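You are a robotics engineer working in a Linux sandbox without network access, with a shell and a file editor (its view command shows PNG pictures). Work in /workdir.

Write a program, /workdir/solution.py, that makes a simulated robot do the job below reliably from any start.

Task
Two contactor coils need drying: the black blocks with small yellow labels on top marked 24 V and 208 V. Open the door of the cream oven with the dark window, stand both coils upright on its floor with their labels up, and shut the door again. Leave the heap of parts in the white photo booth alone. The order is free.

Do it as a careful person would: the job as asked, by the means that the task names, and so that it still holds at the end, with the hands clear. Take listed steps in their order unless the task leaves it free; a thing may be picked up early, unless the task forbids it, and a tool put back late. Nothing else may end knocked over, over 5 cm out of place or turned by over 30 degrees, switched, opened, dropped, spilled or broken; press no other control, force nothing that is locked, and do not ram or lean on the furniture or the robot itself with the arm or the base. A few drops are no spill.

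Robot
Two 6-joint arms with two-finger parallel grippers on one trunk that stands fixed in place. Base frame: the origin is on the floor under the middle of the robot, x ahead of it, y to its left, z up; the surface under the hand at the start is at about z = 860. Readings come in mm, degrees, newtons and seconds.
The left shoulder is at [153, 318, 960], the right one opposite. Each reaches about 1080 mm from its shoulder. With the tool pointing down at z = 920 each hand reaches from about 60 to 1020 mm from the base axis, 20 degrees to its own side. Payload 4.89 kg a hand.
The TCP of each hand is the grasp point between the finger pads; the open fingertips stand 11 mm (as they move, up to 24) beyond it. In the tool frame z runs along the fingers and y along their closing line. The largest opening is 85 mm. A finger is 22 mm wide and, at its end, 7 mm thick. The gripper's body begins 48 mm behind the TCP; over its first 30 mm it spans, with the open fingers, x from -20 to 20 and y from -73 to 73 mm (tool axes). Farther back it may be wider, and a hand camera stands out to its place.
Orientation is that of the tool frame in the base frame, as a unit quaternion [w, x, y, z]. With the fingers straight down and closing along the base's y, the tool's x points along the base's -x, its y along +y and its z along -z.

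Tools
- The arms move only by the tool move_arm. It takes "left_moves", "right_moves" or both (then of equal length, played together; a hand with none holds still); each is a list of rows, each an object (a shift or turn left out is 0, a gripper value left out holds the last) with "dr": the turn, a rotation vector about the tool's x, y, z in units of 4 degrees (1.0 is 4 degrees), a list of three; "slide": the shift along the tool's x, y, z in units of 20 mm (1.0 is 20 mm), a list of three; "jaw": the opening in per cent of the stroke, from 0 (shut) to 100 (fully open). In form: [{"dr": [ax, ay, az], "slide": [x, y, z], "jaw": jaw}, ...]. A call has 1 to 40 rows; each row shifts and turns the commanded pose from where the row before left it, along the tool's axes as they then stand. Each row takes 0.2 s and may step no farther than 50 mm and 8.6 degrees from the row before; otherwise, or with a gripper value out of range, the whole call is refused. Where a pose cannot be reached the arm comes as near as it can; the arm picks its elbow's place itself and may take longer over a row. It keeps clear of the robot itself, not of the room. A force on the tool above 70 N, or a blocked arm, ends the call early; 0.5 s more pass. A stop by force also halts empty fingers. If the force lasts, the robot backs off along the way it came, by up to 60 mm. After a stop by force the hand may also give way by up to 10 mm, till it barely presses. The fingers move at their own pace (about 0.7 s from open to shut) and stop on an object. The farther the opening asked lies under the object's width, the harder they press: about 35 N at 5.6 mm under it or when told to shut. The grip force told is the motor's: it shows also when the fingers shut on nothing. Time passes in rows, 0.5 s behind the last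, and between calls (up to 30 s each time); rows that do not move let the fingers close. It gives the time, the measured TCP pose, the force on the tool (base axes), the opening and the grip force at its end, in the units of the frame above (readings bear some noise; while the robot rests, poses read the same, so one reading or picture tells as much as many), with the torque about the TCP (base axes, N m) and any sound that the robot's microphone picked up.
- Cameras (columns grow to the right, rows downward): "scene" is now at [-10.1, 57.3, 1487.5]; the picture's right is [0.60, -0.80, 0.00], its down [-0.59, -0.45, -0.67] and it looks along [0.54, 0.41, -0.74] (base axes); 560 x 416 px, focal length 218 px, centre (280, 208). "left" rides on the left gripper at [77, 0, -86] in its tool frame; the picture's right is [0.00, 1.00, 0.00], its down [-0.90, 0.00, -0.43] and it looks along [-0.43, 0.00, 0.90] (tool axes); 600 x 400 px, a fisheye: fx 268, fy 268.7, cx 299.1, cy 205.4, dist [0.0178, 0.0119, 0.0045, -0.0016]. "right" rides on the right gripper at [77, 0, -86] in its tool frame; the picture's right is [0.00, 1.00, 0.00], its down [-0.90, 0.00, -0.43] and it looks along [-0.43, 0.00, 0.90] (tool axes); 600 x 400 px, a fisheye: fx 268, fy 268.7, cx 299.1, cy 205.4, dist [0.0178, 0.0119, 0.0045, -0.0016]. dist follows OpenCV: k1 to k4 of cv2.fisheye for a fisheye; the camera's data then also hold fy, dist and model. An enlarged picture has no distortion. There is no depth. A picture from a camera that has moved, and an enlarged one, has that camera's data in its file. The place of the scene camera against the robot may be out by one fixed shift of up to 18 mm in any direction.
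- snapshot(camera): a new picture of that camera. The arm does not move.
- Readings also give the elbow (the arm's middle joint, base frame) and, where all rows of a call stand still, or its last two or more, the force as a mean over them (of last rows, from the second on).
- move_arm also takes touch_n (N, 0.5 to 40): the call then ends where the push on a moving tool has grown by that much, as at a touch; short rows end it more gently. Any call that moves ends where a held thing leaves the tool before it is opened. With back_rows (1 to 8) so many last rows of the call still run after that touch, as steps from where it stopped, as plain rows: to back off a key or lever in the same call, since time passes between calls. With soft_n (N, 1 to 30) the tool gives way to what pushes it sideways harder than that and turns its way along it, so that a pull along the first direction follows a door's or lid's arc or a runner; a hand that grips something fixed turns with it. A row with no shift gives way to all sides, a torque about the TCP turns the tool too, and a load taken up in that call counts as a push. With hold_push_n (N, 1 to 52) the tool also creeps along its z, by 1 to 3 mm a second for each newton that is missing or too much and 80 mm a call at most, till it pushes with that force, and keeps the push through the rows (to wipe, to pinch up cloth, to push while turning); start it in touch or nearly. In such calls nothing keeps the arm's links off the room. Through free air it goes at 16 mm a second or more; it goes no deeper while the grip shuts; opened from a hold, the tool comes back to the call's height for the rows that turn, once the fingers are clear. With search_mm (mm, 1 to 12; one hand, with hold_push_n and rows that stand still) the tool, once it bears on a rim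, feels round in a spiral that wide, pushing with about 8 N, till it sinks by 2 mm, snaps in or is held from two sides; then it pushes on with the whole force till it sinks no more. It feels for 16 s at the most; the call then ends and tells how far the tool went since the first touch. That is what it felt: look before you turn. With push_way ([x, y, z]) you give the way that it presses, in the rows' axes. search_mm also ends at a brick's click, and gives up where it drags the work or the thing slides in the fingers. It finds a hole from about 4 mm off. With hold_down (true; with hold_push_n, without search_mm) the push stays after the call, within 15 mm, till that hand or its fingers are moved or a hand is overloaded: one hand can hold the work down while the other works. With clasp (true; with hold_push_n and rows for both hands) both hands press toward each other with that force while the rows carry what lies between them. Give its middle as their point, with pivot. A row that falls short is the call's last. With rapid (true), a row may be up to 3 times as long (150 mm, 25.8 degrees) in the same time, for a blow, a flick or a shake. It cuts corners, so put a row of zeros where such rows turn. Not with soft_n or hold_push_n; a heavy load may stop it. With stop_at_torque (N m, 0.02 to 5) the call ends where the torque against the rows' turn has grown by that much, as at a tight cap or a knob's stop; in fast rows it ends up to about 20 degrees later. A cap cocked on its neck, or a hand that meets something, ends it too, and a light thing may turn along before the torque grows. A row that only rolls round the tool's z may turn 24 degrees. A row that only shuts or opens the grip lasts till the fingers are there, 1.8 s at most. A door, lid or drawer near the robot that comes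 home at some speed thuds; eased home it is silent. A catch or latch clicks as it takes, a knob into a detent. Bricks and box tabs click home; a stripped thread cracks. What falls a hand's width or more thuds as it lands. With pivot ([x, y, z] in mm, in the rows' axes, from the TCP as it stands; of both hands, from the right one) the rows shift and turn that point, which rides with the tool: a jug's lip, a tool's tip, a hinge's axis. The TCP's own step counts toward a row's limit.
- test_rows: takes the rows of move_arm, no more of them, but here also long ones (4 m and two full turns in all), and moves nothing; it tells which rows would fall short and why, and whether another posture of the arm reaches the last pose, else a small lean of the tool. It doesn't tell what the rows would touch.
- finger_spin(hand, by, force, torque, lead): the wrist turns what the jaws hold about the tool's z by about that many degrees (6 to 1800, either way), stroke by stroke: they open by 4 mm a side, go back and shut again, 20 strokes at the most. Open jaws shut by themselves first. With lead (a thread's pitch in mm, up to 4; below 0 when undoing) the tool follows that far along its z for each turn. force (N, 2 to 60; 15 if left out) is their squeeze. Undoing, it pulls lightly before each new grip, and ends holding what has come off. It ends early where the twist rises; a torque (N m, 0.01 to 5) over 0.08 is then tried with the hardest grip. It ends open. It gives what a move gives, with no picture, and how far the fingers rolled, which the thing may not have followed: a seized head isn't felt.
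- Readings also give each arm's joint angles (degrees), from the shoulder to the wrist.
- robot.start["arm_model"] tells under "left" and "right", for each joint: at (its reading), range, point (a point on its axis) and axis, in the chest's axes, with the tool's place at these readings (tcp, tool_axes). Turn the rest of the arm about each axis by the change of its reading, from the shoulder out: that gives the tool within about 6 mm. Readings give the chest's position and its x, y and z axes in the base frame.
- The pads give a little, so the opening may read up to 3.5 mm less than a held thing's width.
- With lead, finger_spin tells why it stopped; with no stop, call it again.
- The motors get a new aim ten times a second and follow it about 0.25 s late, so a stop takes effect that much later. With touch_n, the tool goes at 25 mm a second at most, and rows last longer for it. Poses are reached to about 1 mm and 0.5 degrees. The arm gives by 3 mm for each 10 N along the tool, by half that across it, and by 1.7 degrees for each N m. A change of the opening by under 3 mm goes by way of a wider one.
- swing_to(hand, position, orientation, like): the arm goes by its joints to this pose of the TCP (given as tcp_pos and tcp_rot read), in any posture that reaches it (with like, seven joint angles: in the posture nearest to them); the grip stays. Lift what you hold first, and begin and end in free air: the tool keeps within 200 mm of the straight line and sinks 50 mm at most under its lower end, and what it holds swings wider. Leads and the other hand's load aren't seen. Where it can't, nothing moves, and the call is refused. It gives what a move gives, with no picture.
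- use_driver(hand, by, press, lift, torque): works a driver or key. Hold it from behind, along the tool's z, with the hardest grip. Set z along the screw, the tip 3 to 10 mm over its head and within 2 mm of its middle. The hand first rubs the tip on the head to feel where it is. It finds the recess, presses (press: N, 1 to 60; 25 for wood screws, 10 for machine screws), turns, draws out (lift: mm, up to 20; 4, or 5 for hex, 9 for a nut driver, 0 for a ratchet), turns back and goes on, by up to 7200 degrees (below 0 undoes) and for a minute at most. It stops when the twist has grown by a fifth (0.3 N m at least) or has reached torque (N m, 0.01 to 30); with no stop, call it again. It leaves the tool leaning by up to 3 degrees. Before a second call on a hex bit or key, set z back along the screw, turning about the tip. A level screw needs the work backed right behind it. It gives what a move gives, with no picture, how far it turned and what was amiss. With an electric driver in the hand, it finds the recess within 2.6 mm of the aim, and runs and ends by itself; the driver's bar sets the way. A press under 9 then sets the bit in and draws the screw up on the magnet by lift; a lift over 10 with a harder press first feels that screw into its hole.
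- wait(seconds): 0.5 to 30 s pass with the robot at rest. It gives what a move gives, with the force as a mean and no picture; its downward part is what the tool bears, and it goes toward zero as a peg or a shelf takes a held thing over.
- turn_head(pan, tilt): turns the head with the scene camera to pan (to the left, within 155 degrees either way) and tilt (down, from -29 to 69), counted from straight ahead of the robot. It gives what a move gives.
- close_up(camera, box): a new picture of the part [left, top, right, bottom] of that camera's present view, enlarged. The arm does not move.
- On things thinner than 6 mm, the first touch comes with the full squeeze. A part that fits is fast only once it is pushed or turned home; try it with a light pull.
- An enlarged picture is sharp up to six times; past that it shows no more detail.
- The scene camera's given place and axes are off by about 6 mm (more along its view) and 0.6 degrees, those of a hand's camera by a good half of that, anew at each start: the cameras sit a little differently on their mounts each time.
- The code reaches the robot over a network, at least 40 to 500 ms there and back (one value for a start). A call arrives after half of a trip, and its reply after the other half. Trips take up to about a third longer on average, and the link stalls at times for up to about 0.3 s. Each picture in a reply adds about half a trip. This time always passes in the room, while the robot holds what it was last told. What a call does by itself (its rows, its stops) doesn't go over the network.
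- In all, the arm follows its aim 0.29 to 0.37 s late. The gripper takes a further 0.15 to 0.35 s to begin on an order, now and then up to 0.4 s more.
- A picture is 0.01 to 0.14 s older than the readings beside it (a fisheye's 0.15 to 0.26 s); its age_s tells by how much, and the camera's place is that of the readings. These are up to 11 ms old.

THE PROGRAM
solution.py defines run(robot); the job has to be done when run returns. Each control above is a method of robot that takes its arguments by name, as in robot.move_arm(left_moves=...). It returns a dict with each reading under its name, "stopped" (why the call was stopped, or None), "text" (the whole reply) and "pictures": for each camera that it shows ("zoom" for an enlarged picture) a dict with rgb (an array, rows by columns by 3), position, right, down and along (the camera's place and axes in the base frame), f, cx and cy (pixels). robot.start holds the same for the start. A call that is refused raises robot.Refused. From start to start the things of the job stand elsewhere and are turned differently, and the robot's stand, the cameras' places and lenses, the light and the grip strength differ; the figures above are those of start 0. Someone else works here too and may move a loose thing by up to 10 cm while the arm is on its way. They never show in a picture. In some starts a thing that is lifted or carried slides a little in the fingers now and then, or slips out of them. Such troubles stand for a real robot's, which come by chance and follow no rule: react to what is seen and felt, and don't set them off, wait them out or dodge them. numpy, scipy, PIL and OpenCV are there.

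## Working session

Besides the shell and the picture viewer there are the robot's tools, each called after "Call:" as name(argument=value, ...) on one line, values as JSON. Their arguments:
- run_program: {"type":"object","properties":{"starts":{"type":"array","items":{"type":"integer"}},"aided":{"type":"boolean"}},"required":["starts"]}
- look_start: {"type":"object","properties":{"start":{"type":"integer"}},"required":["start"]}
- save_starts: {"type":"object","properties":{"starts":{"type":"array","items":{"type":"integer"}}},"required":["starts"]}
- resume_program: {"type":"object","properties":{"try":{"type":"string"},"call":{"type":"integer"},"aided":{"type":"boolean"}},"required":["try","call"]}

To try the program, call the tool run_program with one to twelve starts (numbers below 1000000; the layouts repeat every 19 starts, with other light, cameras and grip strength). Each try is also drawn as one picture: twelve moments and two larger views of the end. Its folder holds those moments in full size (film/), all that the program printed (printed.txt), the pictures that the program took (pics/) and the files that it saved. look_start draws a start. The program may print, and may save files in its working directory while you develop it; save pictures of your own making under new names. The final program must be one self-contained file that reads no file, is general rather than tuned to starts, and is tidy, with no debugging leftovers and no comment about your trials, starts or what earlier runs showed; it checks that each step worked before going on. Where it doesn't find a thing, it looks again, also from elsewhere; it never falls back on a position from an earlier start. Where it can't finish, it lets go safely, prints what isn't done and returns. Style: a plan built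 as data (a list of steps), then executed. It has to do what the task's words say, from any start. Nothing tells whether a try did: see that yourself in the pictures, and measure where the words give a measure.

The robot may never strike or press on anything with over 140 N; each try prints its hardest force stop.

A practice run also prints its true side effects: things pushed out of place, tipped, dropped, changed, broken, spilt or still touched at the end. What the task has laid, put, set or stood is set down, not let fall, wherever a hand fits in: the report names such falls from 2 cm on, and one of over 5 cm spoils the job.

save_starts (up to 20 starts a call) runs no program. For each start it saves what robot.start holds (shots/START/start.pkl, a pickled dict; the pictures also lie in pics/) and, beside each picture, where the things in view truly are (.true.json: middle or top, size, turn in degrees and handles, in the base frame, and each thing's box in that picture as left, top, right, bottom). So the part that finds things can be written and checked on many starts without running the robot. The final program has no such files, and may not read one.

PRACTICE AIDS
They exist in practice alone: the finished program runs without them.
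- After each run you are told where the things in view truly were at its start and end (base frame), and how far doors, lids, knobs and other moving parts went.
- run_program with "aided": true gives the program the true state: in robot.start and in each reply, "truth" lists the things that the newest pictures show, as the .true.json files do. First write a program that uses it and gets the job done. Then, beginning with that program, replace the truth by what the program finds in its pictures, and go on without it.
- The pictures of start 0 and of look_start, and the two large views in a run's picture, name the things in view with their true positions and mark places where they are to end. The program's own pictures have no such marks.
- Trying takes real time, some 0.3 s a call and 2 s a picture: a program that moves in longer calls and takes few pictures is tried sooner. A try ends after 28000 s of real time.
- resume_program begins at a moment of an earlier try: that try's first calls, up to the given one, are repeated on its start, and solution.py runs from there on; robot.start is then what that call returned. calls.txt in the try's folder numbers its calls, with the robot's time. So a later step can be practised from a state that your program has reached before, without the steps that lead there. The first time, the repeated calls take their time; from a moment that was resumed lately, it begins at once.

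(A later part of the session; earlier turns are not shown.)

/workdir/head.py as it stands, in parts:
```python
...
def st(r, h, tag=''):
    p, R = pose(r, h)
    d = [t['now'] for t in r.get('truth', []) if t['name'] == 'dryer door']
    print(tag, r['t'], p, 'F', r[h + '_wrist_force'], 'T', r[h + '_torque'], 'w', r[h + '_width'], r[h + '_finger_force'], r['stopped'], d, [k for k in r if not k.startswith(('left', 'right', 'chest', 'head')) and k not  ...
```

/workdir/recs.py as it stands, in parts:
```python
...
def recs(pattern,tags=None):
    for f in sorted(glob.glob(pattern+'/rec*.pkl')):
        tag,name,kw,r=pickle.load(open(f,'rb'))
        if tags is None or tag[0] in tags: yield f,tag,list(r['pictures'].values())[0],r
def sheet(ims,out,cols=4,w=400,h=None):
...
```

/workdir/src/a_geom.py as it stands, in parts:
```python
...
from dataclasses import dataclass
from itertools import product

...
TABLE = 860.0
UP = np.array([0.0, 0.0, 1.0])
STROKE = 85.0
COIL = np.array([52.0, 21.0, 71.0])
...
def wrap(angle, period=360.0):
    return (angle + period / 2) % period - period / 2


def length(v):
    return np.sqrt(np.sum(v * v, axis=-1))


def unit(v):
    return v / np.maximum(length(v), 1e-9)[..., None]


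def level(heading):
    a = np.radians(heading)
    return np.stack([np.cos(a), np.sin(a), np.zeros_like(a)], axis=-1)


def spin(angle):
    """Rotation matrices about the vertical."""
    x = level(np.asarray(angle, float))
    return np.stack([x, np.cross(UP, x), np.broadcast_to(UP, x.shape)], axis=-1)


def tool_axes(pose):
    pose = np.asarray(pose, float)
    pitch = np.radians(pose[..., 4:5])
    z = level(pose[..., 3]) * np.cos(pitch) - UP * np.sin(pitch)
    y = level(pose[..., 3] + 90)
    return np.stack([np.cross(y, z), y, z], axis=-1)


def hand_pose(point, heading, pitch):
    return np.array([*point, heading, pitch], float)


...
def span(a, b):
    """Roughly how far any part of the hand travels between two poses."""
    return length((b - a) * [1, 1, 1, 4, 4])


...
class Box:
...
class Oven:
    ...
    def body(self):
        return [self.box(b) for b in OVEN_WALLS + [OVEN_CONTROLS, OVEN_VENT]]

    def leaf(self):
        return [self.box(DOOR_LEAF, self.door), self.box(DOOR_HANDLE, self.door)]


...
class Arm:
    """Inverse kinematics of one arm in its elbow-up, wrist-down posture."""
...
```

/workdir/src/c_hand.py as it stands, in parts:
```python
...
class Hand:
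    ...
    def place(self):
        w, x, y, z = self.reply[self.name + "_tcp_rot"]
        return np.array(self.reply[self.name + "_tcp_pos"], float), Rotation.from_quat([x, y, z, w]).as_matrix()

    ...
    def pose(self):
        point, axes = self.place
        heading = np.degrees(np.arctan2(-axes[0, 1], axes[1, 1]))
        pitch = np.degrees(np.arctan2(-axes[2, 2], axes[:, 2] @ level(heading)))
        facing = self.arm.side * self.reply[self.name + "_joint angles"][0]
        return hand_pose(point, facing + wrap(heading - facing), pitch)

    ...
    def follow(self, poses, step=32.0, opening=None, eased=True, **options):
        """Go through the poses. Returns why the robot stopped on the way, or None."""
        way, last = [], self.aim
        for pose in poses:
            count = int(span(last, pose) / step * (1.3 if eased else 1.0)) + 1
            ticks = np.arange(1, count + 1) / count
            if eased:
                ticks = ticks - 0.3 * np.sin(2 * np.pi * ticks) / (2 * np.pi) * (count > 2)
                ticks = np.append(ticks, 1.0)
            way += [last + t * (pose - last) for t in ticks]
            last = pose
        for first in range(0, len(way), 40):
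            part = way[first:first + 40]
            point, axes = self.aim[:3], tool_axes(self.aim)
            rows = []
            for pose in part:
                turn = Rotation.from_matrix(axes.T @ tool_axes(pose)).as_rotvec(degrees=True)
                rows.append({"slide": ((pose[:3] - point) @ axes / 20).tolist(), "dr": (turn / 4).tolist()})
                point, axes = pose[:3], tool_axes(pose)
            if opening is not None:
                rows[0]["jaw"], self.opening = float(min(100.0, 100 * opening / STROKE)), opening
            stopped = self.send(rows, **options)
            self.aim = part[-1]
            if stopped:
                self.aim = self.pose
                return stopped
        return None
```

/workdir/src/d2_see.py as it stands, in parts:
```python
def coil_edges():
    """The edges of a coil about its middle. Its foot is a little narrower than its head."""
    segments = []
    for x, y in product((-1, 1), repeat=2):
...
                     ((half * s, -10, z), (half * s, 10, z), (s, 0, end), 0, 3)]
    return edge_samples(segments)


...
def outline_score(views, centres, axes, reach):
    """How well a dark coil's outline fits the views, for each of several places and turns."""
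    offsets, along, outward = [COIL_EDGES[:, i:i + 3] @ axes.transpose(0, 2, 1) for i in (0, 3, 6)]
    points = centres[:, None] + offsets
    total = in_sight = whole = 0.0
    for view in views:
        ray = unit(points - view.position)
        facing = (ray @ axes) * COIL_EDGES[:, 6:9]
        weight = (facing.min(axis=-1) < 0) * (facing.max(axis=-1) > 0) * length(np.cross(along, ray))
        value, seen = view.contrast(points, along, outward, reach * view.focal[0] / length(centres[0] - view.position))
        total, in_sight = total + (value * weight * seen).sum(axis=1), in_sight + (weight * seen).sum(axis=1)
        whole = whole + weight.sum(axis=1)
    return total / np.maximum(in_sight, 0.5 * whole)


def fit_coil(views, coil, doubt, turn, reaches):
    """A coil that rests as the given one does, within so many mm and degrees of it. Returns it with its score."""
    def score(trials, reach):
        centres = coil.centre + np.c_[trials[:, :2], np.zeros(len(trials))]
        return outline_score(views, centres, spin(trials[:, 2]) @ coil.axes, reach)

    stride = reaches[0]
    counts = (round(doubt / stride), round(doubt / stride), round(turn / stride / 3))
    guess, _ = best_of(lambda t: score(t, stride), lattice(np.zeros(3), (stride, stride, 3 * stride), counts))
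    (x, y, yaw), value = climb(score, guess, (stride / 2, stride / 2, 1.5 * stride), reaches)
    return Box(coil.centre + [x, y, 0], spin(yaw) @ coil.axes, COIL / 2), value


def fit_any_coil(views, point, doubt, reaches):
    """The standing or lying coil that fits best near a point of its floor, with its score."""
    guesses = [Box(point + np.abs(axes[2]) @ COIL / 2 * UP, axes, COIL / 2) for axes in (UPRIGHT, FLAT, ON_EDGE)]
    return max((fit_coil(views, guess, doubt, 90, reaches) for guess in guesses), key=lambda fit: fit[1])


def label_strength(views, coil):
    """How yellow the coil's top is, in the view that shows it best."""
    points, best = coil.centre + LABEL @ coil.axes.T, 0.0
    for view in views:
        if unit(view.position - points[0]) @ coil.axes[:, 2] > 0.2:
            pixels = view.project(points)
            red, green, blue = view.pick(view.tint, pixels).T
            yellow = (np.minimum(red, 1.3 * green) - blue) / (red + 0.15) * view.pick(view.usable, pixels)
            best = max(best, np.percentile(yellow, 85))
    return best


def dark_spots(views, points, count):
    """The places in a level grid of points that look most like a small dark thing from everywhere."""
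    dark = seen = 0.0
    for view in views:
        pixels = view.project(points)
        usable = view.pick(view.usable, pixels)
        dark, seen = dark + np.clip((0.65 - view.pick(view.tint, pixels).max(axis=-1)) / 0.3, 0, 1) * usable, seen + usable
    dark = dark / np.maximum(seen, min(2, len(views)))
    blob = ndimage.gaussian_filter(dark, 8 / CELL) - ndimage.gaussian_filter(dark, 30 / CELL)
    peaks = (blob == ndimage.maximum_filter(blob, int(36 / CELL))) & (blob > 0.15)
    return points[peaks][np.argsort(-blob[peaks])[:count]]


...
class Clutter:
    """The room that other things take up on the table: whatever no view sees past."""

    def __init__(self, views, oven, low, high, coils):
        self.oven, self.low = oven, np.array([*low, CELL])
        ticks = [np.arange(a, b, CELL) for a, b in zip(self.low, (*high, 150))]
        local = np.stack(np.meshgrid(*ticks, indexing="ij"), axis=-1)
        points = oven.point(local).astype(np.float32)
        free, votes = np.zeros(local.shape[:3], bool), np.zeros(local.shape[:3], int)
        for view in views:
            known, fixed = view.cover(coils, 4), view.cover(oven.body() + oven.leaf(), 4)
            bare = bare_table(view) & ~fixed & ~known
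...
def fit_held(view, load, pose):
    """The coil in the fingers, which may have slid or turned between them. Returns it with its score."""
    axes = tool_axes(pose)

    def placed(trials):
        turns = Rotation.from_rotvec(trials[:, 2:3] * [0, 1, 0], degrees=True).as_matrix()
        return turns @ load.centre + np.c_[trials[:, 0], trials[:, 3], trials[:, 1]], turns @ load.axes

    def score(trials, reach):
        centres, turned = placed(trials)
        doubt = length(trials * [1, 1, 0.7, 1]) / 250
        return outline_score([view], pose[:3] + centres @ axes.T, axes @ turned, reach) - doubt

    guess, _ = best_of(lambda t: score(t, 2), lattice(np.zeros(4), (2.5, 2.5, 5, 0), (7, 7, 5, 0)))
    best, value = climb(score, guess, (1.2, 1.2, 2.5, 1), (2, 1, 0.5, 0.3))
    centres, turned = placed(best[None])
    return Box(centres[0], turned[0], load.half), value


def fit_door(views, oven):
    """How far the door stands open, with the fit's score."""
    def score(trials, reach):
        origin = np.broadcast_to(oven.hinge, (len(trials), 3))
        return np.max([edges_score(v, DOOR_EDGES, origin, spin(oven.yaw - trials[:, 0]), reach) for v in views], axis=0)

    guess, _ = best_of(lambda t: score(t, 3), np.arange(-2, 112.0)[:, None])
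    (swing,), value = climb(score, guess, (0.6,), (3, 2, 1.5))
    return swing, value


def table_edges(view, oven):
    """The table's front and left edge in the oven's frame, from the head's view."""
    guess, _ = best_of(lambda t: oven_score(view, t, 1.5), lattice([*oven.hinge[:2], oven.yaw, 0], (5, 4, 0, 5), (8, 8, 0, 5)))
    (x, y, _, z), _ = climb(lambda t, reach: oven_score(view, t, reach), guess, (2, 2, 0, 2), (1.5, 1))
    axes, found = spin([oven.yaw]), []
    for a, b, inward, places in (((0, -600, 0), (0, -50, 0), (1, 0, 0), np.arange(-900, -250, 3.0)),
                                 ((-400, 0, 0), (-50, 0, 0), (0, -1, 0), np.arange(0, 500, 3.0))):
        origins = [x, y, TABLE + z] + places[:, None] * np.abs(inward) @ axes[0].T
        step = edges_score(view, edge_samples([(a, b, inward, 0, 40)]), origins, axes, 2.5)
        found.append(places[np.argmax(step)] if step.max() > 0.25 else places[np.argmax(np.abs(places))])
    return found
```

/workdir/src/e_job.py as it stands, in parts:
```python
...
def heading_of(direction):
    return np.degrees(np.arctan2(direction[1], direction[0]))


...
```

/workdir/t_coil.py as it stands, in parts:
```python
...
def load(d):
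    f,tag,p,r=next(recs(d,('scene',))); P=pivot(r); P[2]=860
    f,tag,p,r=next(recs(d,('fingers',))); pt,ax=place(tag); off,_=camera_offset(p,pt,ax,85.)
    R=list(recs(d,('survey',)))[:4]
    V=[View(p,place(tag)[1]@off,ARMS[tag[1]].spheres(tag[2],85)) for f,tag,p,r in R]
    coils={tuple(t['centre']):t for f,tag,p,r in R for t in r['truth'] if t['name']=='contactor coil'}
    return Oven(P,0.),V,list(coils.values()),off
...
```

```bash
cd /workdir && cp -r src src_old && cat > src/d_see.py <<'E'


# ---------------------------------------------------------------- pictures

class View:
    """A picture with its camera. Parts hidden by the given spheres count for nothing."""

    def __init__(self, picture, shift=0.0, blocked_by=()):
        self.rgb = picture["rgb"].astype(np.float32)
        self.position = np.array(picture["position"], float) + shift
        self.axes = np.array([picture["right"], picture["down"], picture["along"]], float).T
        self.focal = np.array([picture["f"], picture.get("fy", picture["f"])])
        self.centre = np.array([picture["cx"], picture["cy"]]) - 0.5
        self.dist = picture["dist"] if picture.get("model") == "fisheye" else None
        self.blurred = {}
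        self.usable = np.ones(self.rgb.shape[:2], np.uint8)
        if self.dist is not None:
            rows, columns = np.indices(self.usable.shape)
            self.usable[np.hypot(columns - self.centre[0], rows - self.centre[1]) > 1.1 * self.focal[0]] = 0
        self.usable[[0, -1]] = self.usable[:, [0, -1]] = 0
        typical = np.median(self.rgb[self.usable > 0], axis=0)
        turns = np.linspace(0, 2 * np.pi, 12, endpoint=False)[:, None]
        for *centre, radius in blocked_by:
            ray = centre - self.position
            if unit(ray) @ self.axes[:, 2] > 0.3 and length(ray) > radius + 15:
                a = unit(np.cross(ray, self.axes[:, 1]))
                rim = centre + (radius + 4) * (a * np.cos(turns) + np.cross(unit(ray), a) * np.sin(turns))
                self.fill(self.usable, rim, 0)
        if self.usable.any():
            typical = np.median(self.rgb[self.usable > 0], axis=0)
        self.tint = self.rgb / (typical + 1)

    def project(self, points):
        local = (points - self.position) @ self.axes
        flat = local[..., :2] / np.maximum(local[..., 2:], 1e-3)
        if self.dist is not None:
            radius = length(flat)[..., None] + 1e-9
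            angle = np.minimum(np.arctan(radius), 1.5)
            flat = flat / radius * angle * np.polyval([*self.dist[::-1], 1], angle ** 2)
        return self.centre + self.focal * flat

    def fill(self, mask, points, value):
        cv2.fillConvexPoly(mask, cv2.convexHull(np.rint(self.project(points)).clip(-3e4, 3e4).astype(np.int32)), value)

    def cover(self, boxes, margin):
        """The pixels on which the boxes appear."""
        mask = np.zeros_like(self.usable)
        for box in boxes:
            self.fill(mask, Box(box.centre, box.axes, box.half + margin).spheres(0)[:, :3], 1)
        return mask > 0

    @staticmethod
    def pick(image, pixels):
        """The image's nearest values at the pixels."""
        at = np.clip(np.rint(pixels), 0, np.array(image.shape[1::-1]) - 1).astype(int)
        return image[at[..., 1], at[..., 0]]

    def brightness(self, pixels, blur):
        blur = max(round(blur * 2) / 2, 0.5)
        if blur not in self.blurred:
            self.blurred[blur] = cv2.GaussianBlur(self.rgb.mean(axis=2), (0, 0), blur)
        places = np.moveaxis(pixels[..., ::-1], -1, 0)
        return ndimage.map_coordinates(self.blurred[blur], places, order=1, mode="nearest")

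    def contrast(self, points, along, outward, reach, radius=0.0):
        """How much darker it is inside each edge than outside (-1 to 1), and whether it is in sight.

        The two sides are compared `reach` pixels from the edge; a radius makes the edge a rod's outline."""
        ray = points - self.position
        normal = unit(np.cross(along, ray))
        normal *= np.sign(np.sum(normal * outward, axis=-1, keepdims=True))
        edge, step = points + normal * radius, normal * (reach * length(ray) / self.focal[0])[..., None]
        inner, outer = self.project(edge - step), self.project(edge + step)
        dark, light = self.brightness(inner, reach / 2), self.brightness(outer, reach / 2)
        seen = self.pick(self.usable, inner) & self.pick(self.usable, outer)
        return np.tanh(4 * (light - dark) / (light + dark + 12)), seen


def lattice(centre, steps, counts):
    """Trials around a centre: so many steps to each side, for each figure."""
    return centre + np.array(list(product(*[np.arange(-c, c + 1) * s for s, c in zip(steps, counts)])))


def best_of(score, trials, reach):
    scores = np.concatenate([score(trials[i:i + 1500], reach) for i in range(0, len(trials), 1500)])
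    return trials[np.argmax(scores)], scores.max()


def search(score, trials, steps, reaches):
    """The best of the trials, improved by smaller and smaller steps. Returns it with its score."""
    guess, value = best_of(score, trials, reaches[0])
    steps = np.array(steps, float)
    for reach in reaches:
        for _ in range(12):
            better, value = best_of(score, lattice(guess, steps, (steps > 0).astype(int)), reach)
            if np.allclose(better, guess):
                break
            guess = better
        steps /= 2
    return guess, value


def edge_samples(segments):
    """Rows of point, direction, outward direction and radius along (from, to, outward, radius, count)."""
    rows = []
    for a, b, outward, radius, count in segments:
        a, b = np.array(a, float), np.array(b, float)
        rows += [[*(a + (b - a) * (i + 0.5) / count), *unit(b - a), *outward, radius] for i in range(count)]
    return np.array(rows)


def edges_score(view, edges, origins, axes, reach):
    """The mean contrast of a set of edges, for each of several places and turns."""
    offsets, along, outward = [edges[:, i:i + 3] @ axes.transpose(0, 2, 1) for i in (0, 3, 6)]
    value, seen = view.contrast(origins[:, None] + offsets, along, outward, reach, edges[:, 9:])
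    return (value * seen).sum(axis=1) / np.maximum(seen.sum(axis=1), 0.6 * len(edges))


def camera_offset(picture, point, axes, opening):
    """How far the hand's camera sits from its given place (tool axes), told by the open fingers."""
    view, y = View(picture), opening / 2
    edges = edge_samples([segment for s in (-1, 1) for segment in (
        ((-11, s * y, -24), (-11, s * y, 4), (-1, -s, 0), 0, 10),
        ((-5, s * y, 11), (5, s * y, 11), (0, -s, 1), 0, 8),
        ((10, s * (y + 1), 8.5), (10, s * (y + 6), 8.5), (1, 0, 1), 0, 5),
        ((11, s * (y + 7.5), -10), (11, s * (y + 7.5), 3), (1, s, 0), 0, 6))])

    def score(trials, reach):
        return edges_score(view, edges, point - trials @ axes.T, axes[None], reach)

    return search(score, lattice(0, (2, 2, 2), (6, 6, 6)), (2, 2, 2), (6, 4, 2, 1.5))


# ---------------------------------------------------------------- seeing the oven

# Edges that are darker inside. The door: window, handle bar, lower and upper rim.
DOOR_EDGES = edge_samples([
    ((1, -165, 88), (1, -165, 172), (0, -1, 0), 0, 8), ((9, -34.7, 88), (9, -34.7, 120), (0, 1, 0), 0, 2),
    ((9, -155, 74.5), (9, -45, 74.5), (0, 0, -1), 0, 8), ((-7, -155, 184.2), (-7, -65, 184.2), (0, 0, 1), 0, 8),
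    ((-38, -198, 88), (-38, -198, 168), (0, -1, 0), 4.1, 9), ((-38, -198, 88), (-38, -198, 168), (0, 1, 0), 4.1, 9),
    ((-7, -210, 38.3), (-7, -10, 38.3), (0, 0, 1), 0, 6), ((-7, -210, 220.2), (-7, -90, 220.2), (0, 0, 1), 0, 4)])
# The body: display, foot, corner and upper rim.
FRONT_EDGES = edge_samples([
    ((12, -288, 179), (12, -288, 196), (0, -1, 0), 0, 3), ((12, -223.3, 179), (12, -223.3, 196), (0, 1, 0), 0, 3),
    ((12, -285, 177.3), (12, -227, 177.3), (0, 0, -1), 0, 5), ((12, -285, 197.9), (12, -227, 197.9), (0, 0, 1), 0, 5),
    ((14, -295, 0), (14, -225, 0), (0, 0, -1), 0, 4), ((14, -297.5, 0), (14, -297.5, 90), (0, -1, 0), 0, 3),
    ((12, -260, 229.7), (12, -40, 229.7), (0, 0, 1), 0, 7)])
WINDOW_FRAME_DISPLAY = np.array([[0, -100, 130], [0, -100, 205], [12, -258, 190]])


def oven_score(view, trials, reach):
    """Trials are rows of the hinge's x, y and z and the yaw."""
    return np.mean([edges_score(view, edges, trials[:, :3], spin(trials[:, 3]), reach)
                    for edges in (DOOR_EDGES, FRONT_EDGES)], axis=0)


def spot_oven(view):
    """The most oven-like place in the whole picture, with its score."""
    trials = lattice([850, 100, TABLE, 0], (12, 7, 0, 15), (32, 110, 0, 2))
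    pixels = view.project(trials[:, None, :3] + WINDOW_FRAME_DISPLAY @ spin(trials[:, 3]).transpose(0, 2, 1))
    window, frame, display = view.brightness(pixels, 1).T
    trials = trials[view.pick(view.usable, pixels).all(axis=1) & (np.maximum(window, display) < 0.9 * frame)]
    if not len(trials):
        return None, 0.0
    (x, y, _, yaw), value = search(partial(oven_score, view), trials, (6, 4, 4, 6), (2, 1.5, 1))
    return Oven(np.array([x, y, TABLE]), yaw), value


def fit_oven(view, oven):
    """The shut oven's place near a rough guess, with its score."""
    trials = lattice([*oven.hinge, oven.yaw], (7, 5, 5, 4), (7, 8, 1, 2))
    (x, y, _, yaw), value = search(partial(oven_score, view), trials, (4, 4, 4, 2), (6, 4, 2.5, 1.5, 1.5))
    return Oven(np.array([x, y, TABLE]), yaw), value


def fit_door(view, oven):
    """How far the door stands open, with the fit's score."""
    def score(trials, reach):
        return edges_score(view, DOOR_EDGES, oven.hinge[None], spin(oven.yaw - trials[:, 0]), reach)

    (swing,), value = search(score, np.arange(-2, 112.0)[:, None], (0.6,), (3, 2, 1.5))
    return swing, value


def table_edges(view, oven):
    """The table's front and left edge in the oven's frame, from the head's view."""
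    trials = lattice([*oven.hinge, oven.yaw], (5, 4, 5, 0), (8, 8, 5, 0))
    seen, _ = search(partial(oven_score, view), trials, (2, 2, 2, 0), (1.5, 1))
    axes, found = spin([oven.yaw]), []
    for a, b, inward, places in (((0, -600, 0), (0, -50, 0), (1, 0, 0), np.arange(-800, -250, 3.0)),
                                 ((-400, 0, 0), (-50, 0, 0), (0, -1, 0), np.arange(300, 0, -3.0))):
        origins = seen[:3] + places[:, None] * np.abs(inward) @ axes[0].T
        steps = edges_score(view, edge_samples([(a, b, inward, 0, 40)]), origins, axes, 2.5)
        found.append(places[np.argmax(steps) if steps.max() > 0.25 else 0])
    return found


# ---------------------------------------------------------------- seeing coils and other things

def coil_edges():
    """The edges of a coil about its middle. Its foot is a little narrower than its head."""
    segments = []
    for x, y in product((-1, 1), repeat=2):
        segments += [((24 * x, 10.1 * y, -34), (24 * x, 10.1 * y, -5), (x, y, 0), 0, 5),
                     ((25.6 * x, 10.1 * y, -2), (25.6 * x, 10.1 * y, 29), (x, y, 0), 0, 4)]
    for s, (half, z, end) in product((-1, 1), ((24, -34.6, -1), (25.2, 30.4, 1))):
        segments += [((-half, 10.1 * s, z), (half, 10.1 * s, z), (0, s, end), 0, 6),
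                     ((half * s, -10, z), (half * s, 10, z), (s, 0, end), 0, 3)]
    return edge_samples(segments)


COIL_EDGES = coil_edges()
LABEL = lattice([0, 0, COIL[2] / 2], (1.2, 1.2, 0), (10, 8, 0))
# A coil stands, lies flat or lies on its narrow side.
POSTURES = Rotation.from_rotvec([[0, 0, 0], [90, 0, 0], [0, 90, 0]], degrees=True).as_matrix()
CELL = 5.0


def outline_score(views, centres, axes, reach):
    """How well a dark coil's outline fits the views, for each of several places and turns. Reach in mm."""
    offsets, along, outward = [COIL_EDGES[:, i:i + 3] @ axes.transpose(0, 2, 1) for i in (0, 3, 6)]
    points = centres[:, None] + offsets
    total = in_sight = whole = 0.0
    for view in views:
        ray = unit(points - view.position)
        facing = (ray @ axes) * COIL_EDGES[:, 6:9]
        weight = (facing.min(axis=-1) < 0) * (facing.max(axis=-1) > 0) * length(np.cross(along, ray))
        pixels = reach * view.focal[0] / length(centres.mean(axis=0) - view.position)
        value, seen = view.contrast(points, along, outward, pixels)
        total = total + (value * weight * seen).sum(axis=1)
        in_sight, whole = in_sight + (weight * seen).sum(axis=1), whole + weight.sum(axis=1)
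    return total / np.maximum(in_sight, 0.5 * whole)


def fit_coil(views, coil, doubt, turn, reaches):
    """A coil that rests as the given one does, within so many mm and degrees of it. Returns it with its score."""
    def score(trials, reach):
        return outline_score(views, coil.centre + trials * [1, 1, 0], spin(trials[:, 2]) @ coil.axes, reach)

    steps = reaches[0] * np.array([1, 1, 3])
    trials = lattice(0, steps, np.rint([doubt, doubt, turn] / steps))
    (x, y, yaw), value = search(score, trials, steps / 2 * [1, 1, turn > 0], reaches)
    return Box(coil.centre + [x, y, 0], spin(yaw) @ coil.axes, COIL / 2), value


def fit_any_coil(views, point, doubt, reaches):
    """The standing or lying coil that fits best near a point of its floor, with its score."""
    guesses = [Box(point + np.abs(axes[2]) @ COIL / 2 * UP, axes, COIL / 2) for axes in POSTURES]
    return max((fit_coil(views, guess, doubt, 90, reaches) for guess in guesses), key=lambda fit: fit[1])


def fit_held(view, load, pose):
    """The coil in the fingers, which may have slid or turned between them. Returns it with its score."""
    axes = tool_axes(pose)
    ways = spin(pose[3]).T @ axes

    def placed(trials):
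        turns = Rotation.from_rotvec(trials[:, 3:] * [0, 1, 0], degrees=True).as_matrix()
        return turns @ load.centre + trials[:, :3] @ ways, turns @ load.axes

    def score(trials, reach):
        centres, turned = placed(trials)
        unlikely = length(trials * [3, 1, 1, 0.7]) / 250
        return outline_score([view], pose[:3] + centres @ axes.T, axes @ turned, reach) - unlikely

    best, value = search(score, lattice(0, (5, 0, 2, 4), (2, 0, 10, 8)), (1, 1, 1, 2), (2, 1, 0.5, 0.3))
    centres, turned = placed(best[None])
    return Box(centres[0], turned[0], load.half), value


def label_strength(views, coil):
    """How yellow the coil's top is, in the view that shows it best."""
    points, best = coil.centre + LABEL @ coil.axes.T, 0.0
    for view in views:
        if unit(view.position - points[0]) @ coil.axes[:, 2] > 0.2:
            pixels = view.project(points)
            red, green, blue = view.pick(view.tint, pixels).T
            yellow = (np.minimum(red, 1.3 * green) - blue) / (red + 0.15) * view.pick(view.usable, pixels)
            best = max(best, np.percentile(yellow, 85))
    return best


def label_outward(views, coil):
    """The lying coil, turned end for end if need be, so that its z points to the label."""
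    flipped = Box(coil.centre, coil.axes * [-1, 1, -1], coil.half)
    return max(coil, flipped, key=partial(label_strength, views))


def dark_spots(views, points, count):
    """The places in a level grid of points that look most like a small dark thing from everywhere."""
    dark = seen = 0.0
    for view in views:
        pixels = view.project(points)
        usable = view.pick(view.usable, pixels)
        dark = dark + np.clip((0.65 - view.pick(view.tint, pixels).max(axis=-1)) / 0.3, 0, 1) * usable
        seen = seen + usable
    dark = dark / np.maximum(seen, 2)
    blob = ndimage.gaussian_filter(dark, 8 / CELL) - ndimage.gaussian_filter(dark, 30 / CELL)
    peaks = (blob == ndimage.maximum_filter(blob, int(36 / CELL))) & (blob > 0.15)
    return points[peaks][np.argsort(-blob[peaks])[:count]]


def bare_table(view):
    """The pixels that show a wide, plain, grey surface, shaded or not."""
    grey = cv2.medianBlur(view.tint.mean(axis=2), 5)
    colour = np.ptp(cv2.GaussianBlur(view.tint, (0, 0), 1.0), axis=2)
    slope = np.hypot(*np.gradient(np.log(cv2.GaussianBlur(grey, (0, 0), 0.8) + 0.05)))
    glare = cv2.medianBlur(view.rgb.max(axis=2), 5) > 245
    things = (grey < 0.42) | (colour > 0.16 * grey + 0.03) | (slope > 0.06) | glare
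    gaps, _ = ndimage.label(ndimage.binary_opening(~things, np.ones((7, 7))))
    return (np.bincount(gaps.ravel()) > 1500)[gaps] & (gaps > 0)


class Clutter:
    """The room that other things take up on the table: whatever no view sees past.

    The grid holds points of the table in the oven's frame, a cell apart."""

    def __init__(self, views, oven, grid, coils):
        self.oven, self.low = oven, grid[0, 0] + CELL * UP
        layers = np.arange(CELL, 150, CELL)
        points = oven.point(grid[:, :, None] + layers[:, None] * UP)
        free, votes = np.zeros(points.shape[:3], bool), 0
        for view in views:
            known, fixed = view.cover(coils, 4), view.cover(oven.body() + oven.leaf(), 4)
            pixels = view.project(points)
            free |= view.pick(bare_table(view) & ~fixed & ~known & (view.usable > 0), pixels)
            votes = votes + view.pick(np.where(known, -1, ~fixed) * view.usable, pixels)
        heights = np.cumprod(~free & (votes >= 0), axis=2).sum(axis=2) * CELL
        for box in oven.body() + oven.leaf():
            heights[Box(np.append(box.centre[:2], TABLE), box.axes, box.half).distance(points[:, :, 0]) < 16] = 0
        disc = cv2.getStructuringElement(cv2.MORPH_ELLIPSE, (7, 7))
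        self.heights = ndimage.grey_closing(ndimage.grey_opening(heights, 2), footprint=disc)
        taken = layers <= self.heights[..., None]
        self.field = ndimage.distance_transform_edt(~taken, sampling=CELL) if taken.any() else taken + 1000.0

    def distance(self, points):
        cells = (self.oven.local(points) - self.low) / CELL
        inside = np.clip(cells, 0, np.array(self.field.shape) - 1)
        near = ndimage.map_coordinates(self.field, np.moveaxis(inside, -1, 0), order=1)
        return np.hypot(near, CELL * length(cells - inside)) - CELL / 2
E
rm src/d2_see.py
sed -i 's/^from itertools import product/from functools import partial\nfrom itertools import product/' src/a_geom.py
cat > src/e_hand.py <<'E'


# ---------------------------------------------------------------- one hand

class Hand:
    """One arm of the robot with its camera: where it is, and the calls that move it."""

    def __init__(self, robot, name):
        self.robot, self.name = robot, name
        self.arm = Arm(name, robot.start)
        self.reply = robot.start
        self.opening = self.width
        self.commanded = point, axes = self.place
        self.trail = [self.pose]
        self.camera = View(robot.start["pictures"][name])
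        self.camera.position, self.camera.axes = (self.camera.position - point) @ axes, axes.T @ self.camera.axes
        self.camera_offset = np.zeros(3)

    @property
    def place(self):
        w, x, y, z = self.reply[self.name + "_tcp_rot"]
        return np.array(self.reply[self.name + "_tcp_pos"], float), Rotation.from_quat([x, y, z, w]).as_matrix()

    @property
    def pose(self):
        point, axes = self.place
        heading = heading_of(axes[:, 1]) - 90
        pitch = np.degrees(np.arctan2(-axes[2, 2], axes[:, 2] @ level(heading)))
        facing = self.arm.side * self.reply[self.name + "_joint angles"][0]
        return hand_pose(point, facing + wrap(heading - facing), pitch)

    @property
    def aim(self):
        return self.trail[-1]

    @property
    def width(self):
        return self.reply[self.name + "_width"]

    @property
    def force(self):
        return length(np.array(self.reply[self.name + "_wrist_force"]))

    def spheres(self):
        return self.arm.spheres(self.pose, np.clip(self.width, 0, STROKE))

    def send(self, rows, opening=None, **options):
        if opening is not None:
            self.opening = min(opening, STROKE)
            rows[0]["jaw"] = float(100 * self.opening / STROKE)
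        self.reply = self.robot.move_arm(**{self.name + "_moves": rows}, **options)
        if self.reply["stopped"] or (self.force < 5 and length(self.place[0] - self.commanded[0]) < 5):
            self.commanded = self.place
        return self.reply["stopped"]

    def jaw(self, opening):
        self.send([{}], opening)

    def follow(self, poses, step=30.0, opening=None, eased=True, **options):
        """Go through the poses. Returns why the robot stopped on the way, or None."""
        way = []
        for a, b in zip([self.aim, *poses], poses):
            count = int(span(a, b) / step * (1.3 if eased else 1.0)) + 1
            ticks = np.arange(1, count + 1) / count
            if eased:
                ticks = np.append(ticks - 0.3 * np.sin(2 * np.pi * ticks) / (2 * np.pi), 1.0)
            way += [a + t * (b - a) for t in ticks]
        for first in range(0, len(way), 40):
            part, rows = way[first:first + 40], []
            before = point, axes = self.commanded
            for pose in part:
                turn = Rotation.from_matrix(axes.T @ tool_axes(pose)).as_rotvec(degrees=True)
                rows.append({"slide": ((pose[:3] - point) @ axes / 20).tolist(), "dr": (turn / 4).tolist()})
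                point, axes = pose[:3], tool_axes(pose)
            try:
                self.commanded = point, axes
                stopped = self.send(rows, opening, **options)
            except self.robot.Refused as refusal:
                self.commanded = before
                return str(refusal)
            if stopped:
                self.trail += part[:np.argmin(span(np.array(part), self.pose))] + [self.pose]
                return stopped
            self.trail += part
        return None

    def retrace(self, mark, step=12.0):
        """Go back the way the hand came, to that entry of its trail."""
        way, self.trail = self.trail[mark:], self.trail[:mark] + [self.aim]
        self.follow(way[::-1], step=step, eased=False)

    def back_off(self, distance=50.0):
        far = np.flatnonzero(span(np.array(self.trail), self.pose) > distance)
        self.retrace(far[-1] if len(far) else 0)

    def picture(self, target=None, size=0.0):
        """The camera's whole picture, or an enlargement of so many mm around a target."""
        if target is None:
            return self.robot.snapshot(camera=self.name)["pictures"][self.name]
        point, axes = self.place
        local = (target - point) @ axes
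        half = size / 2 * self.camera.focal[0] / length(local - self.camera.position)
        limits = np.array(self.camera.usable.shape[::-1])
        middle = np.clip(self.camera.project(local), 20, limits - 20)
        box = np.clip([middle - half, middle + half], 0, limits).round().astype(int)
        return self.robot.close_up(camera=self.name, box=box.ravel().tolist())["pictures"]["zoom"]
E
rm src/c_hand.py src/e_job.py; mv src/d_see.py src/c_see.py; mv src/e_hand.py src/d_hand.py; ls src
```

```text
a_geom.py
b_plan.py
c_see.py
d_hand.py
z_aided.py
```

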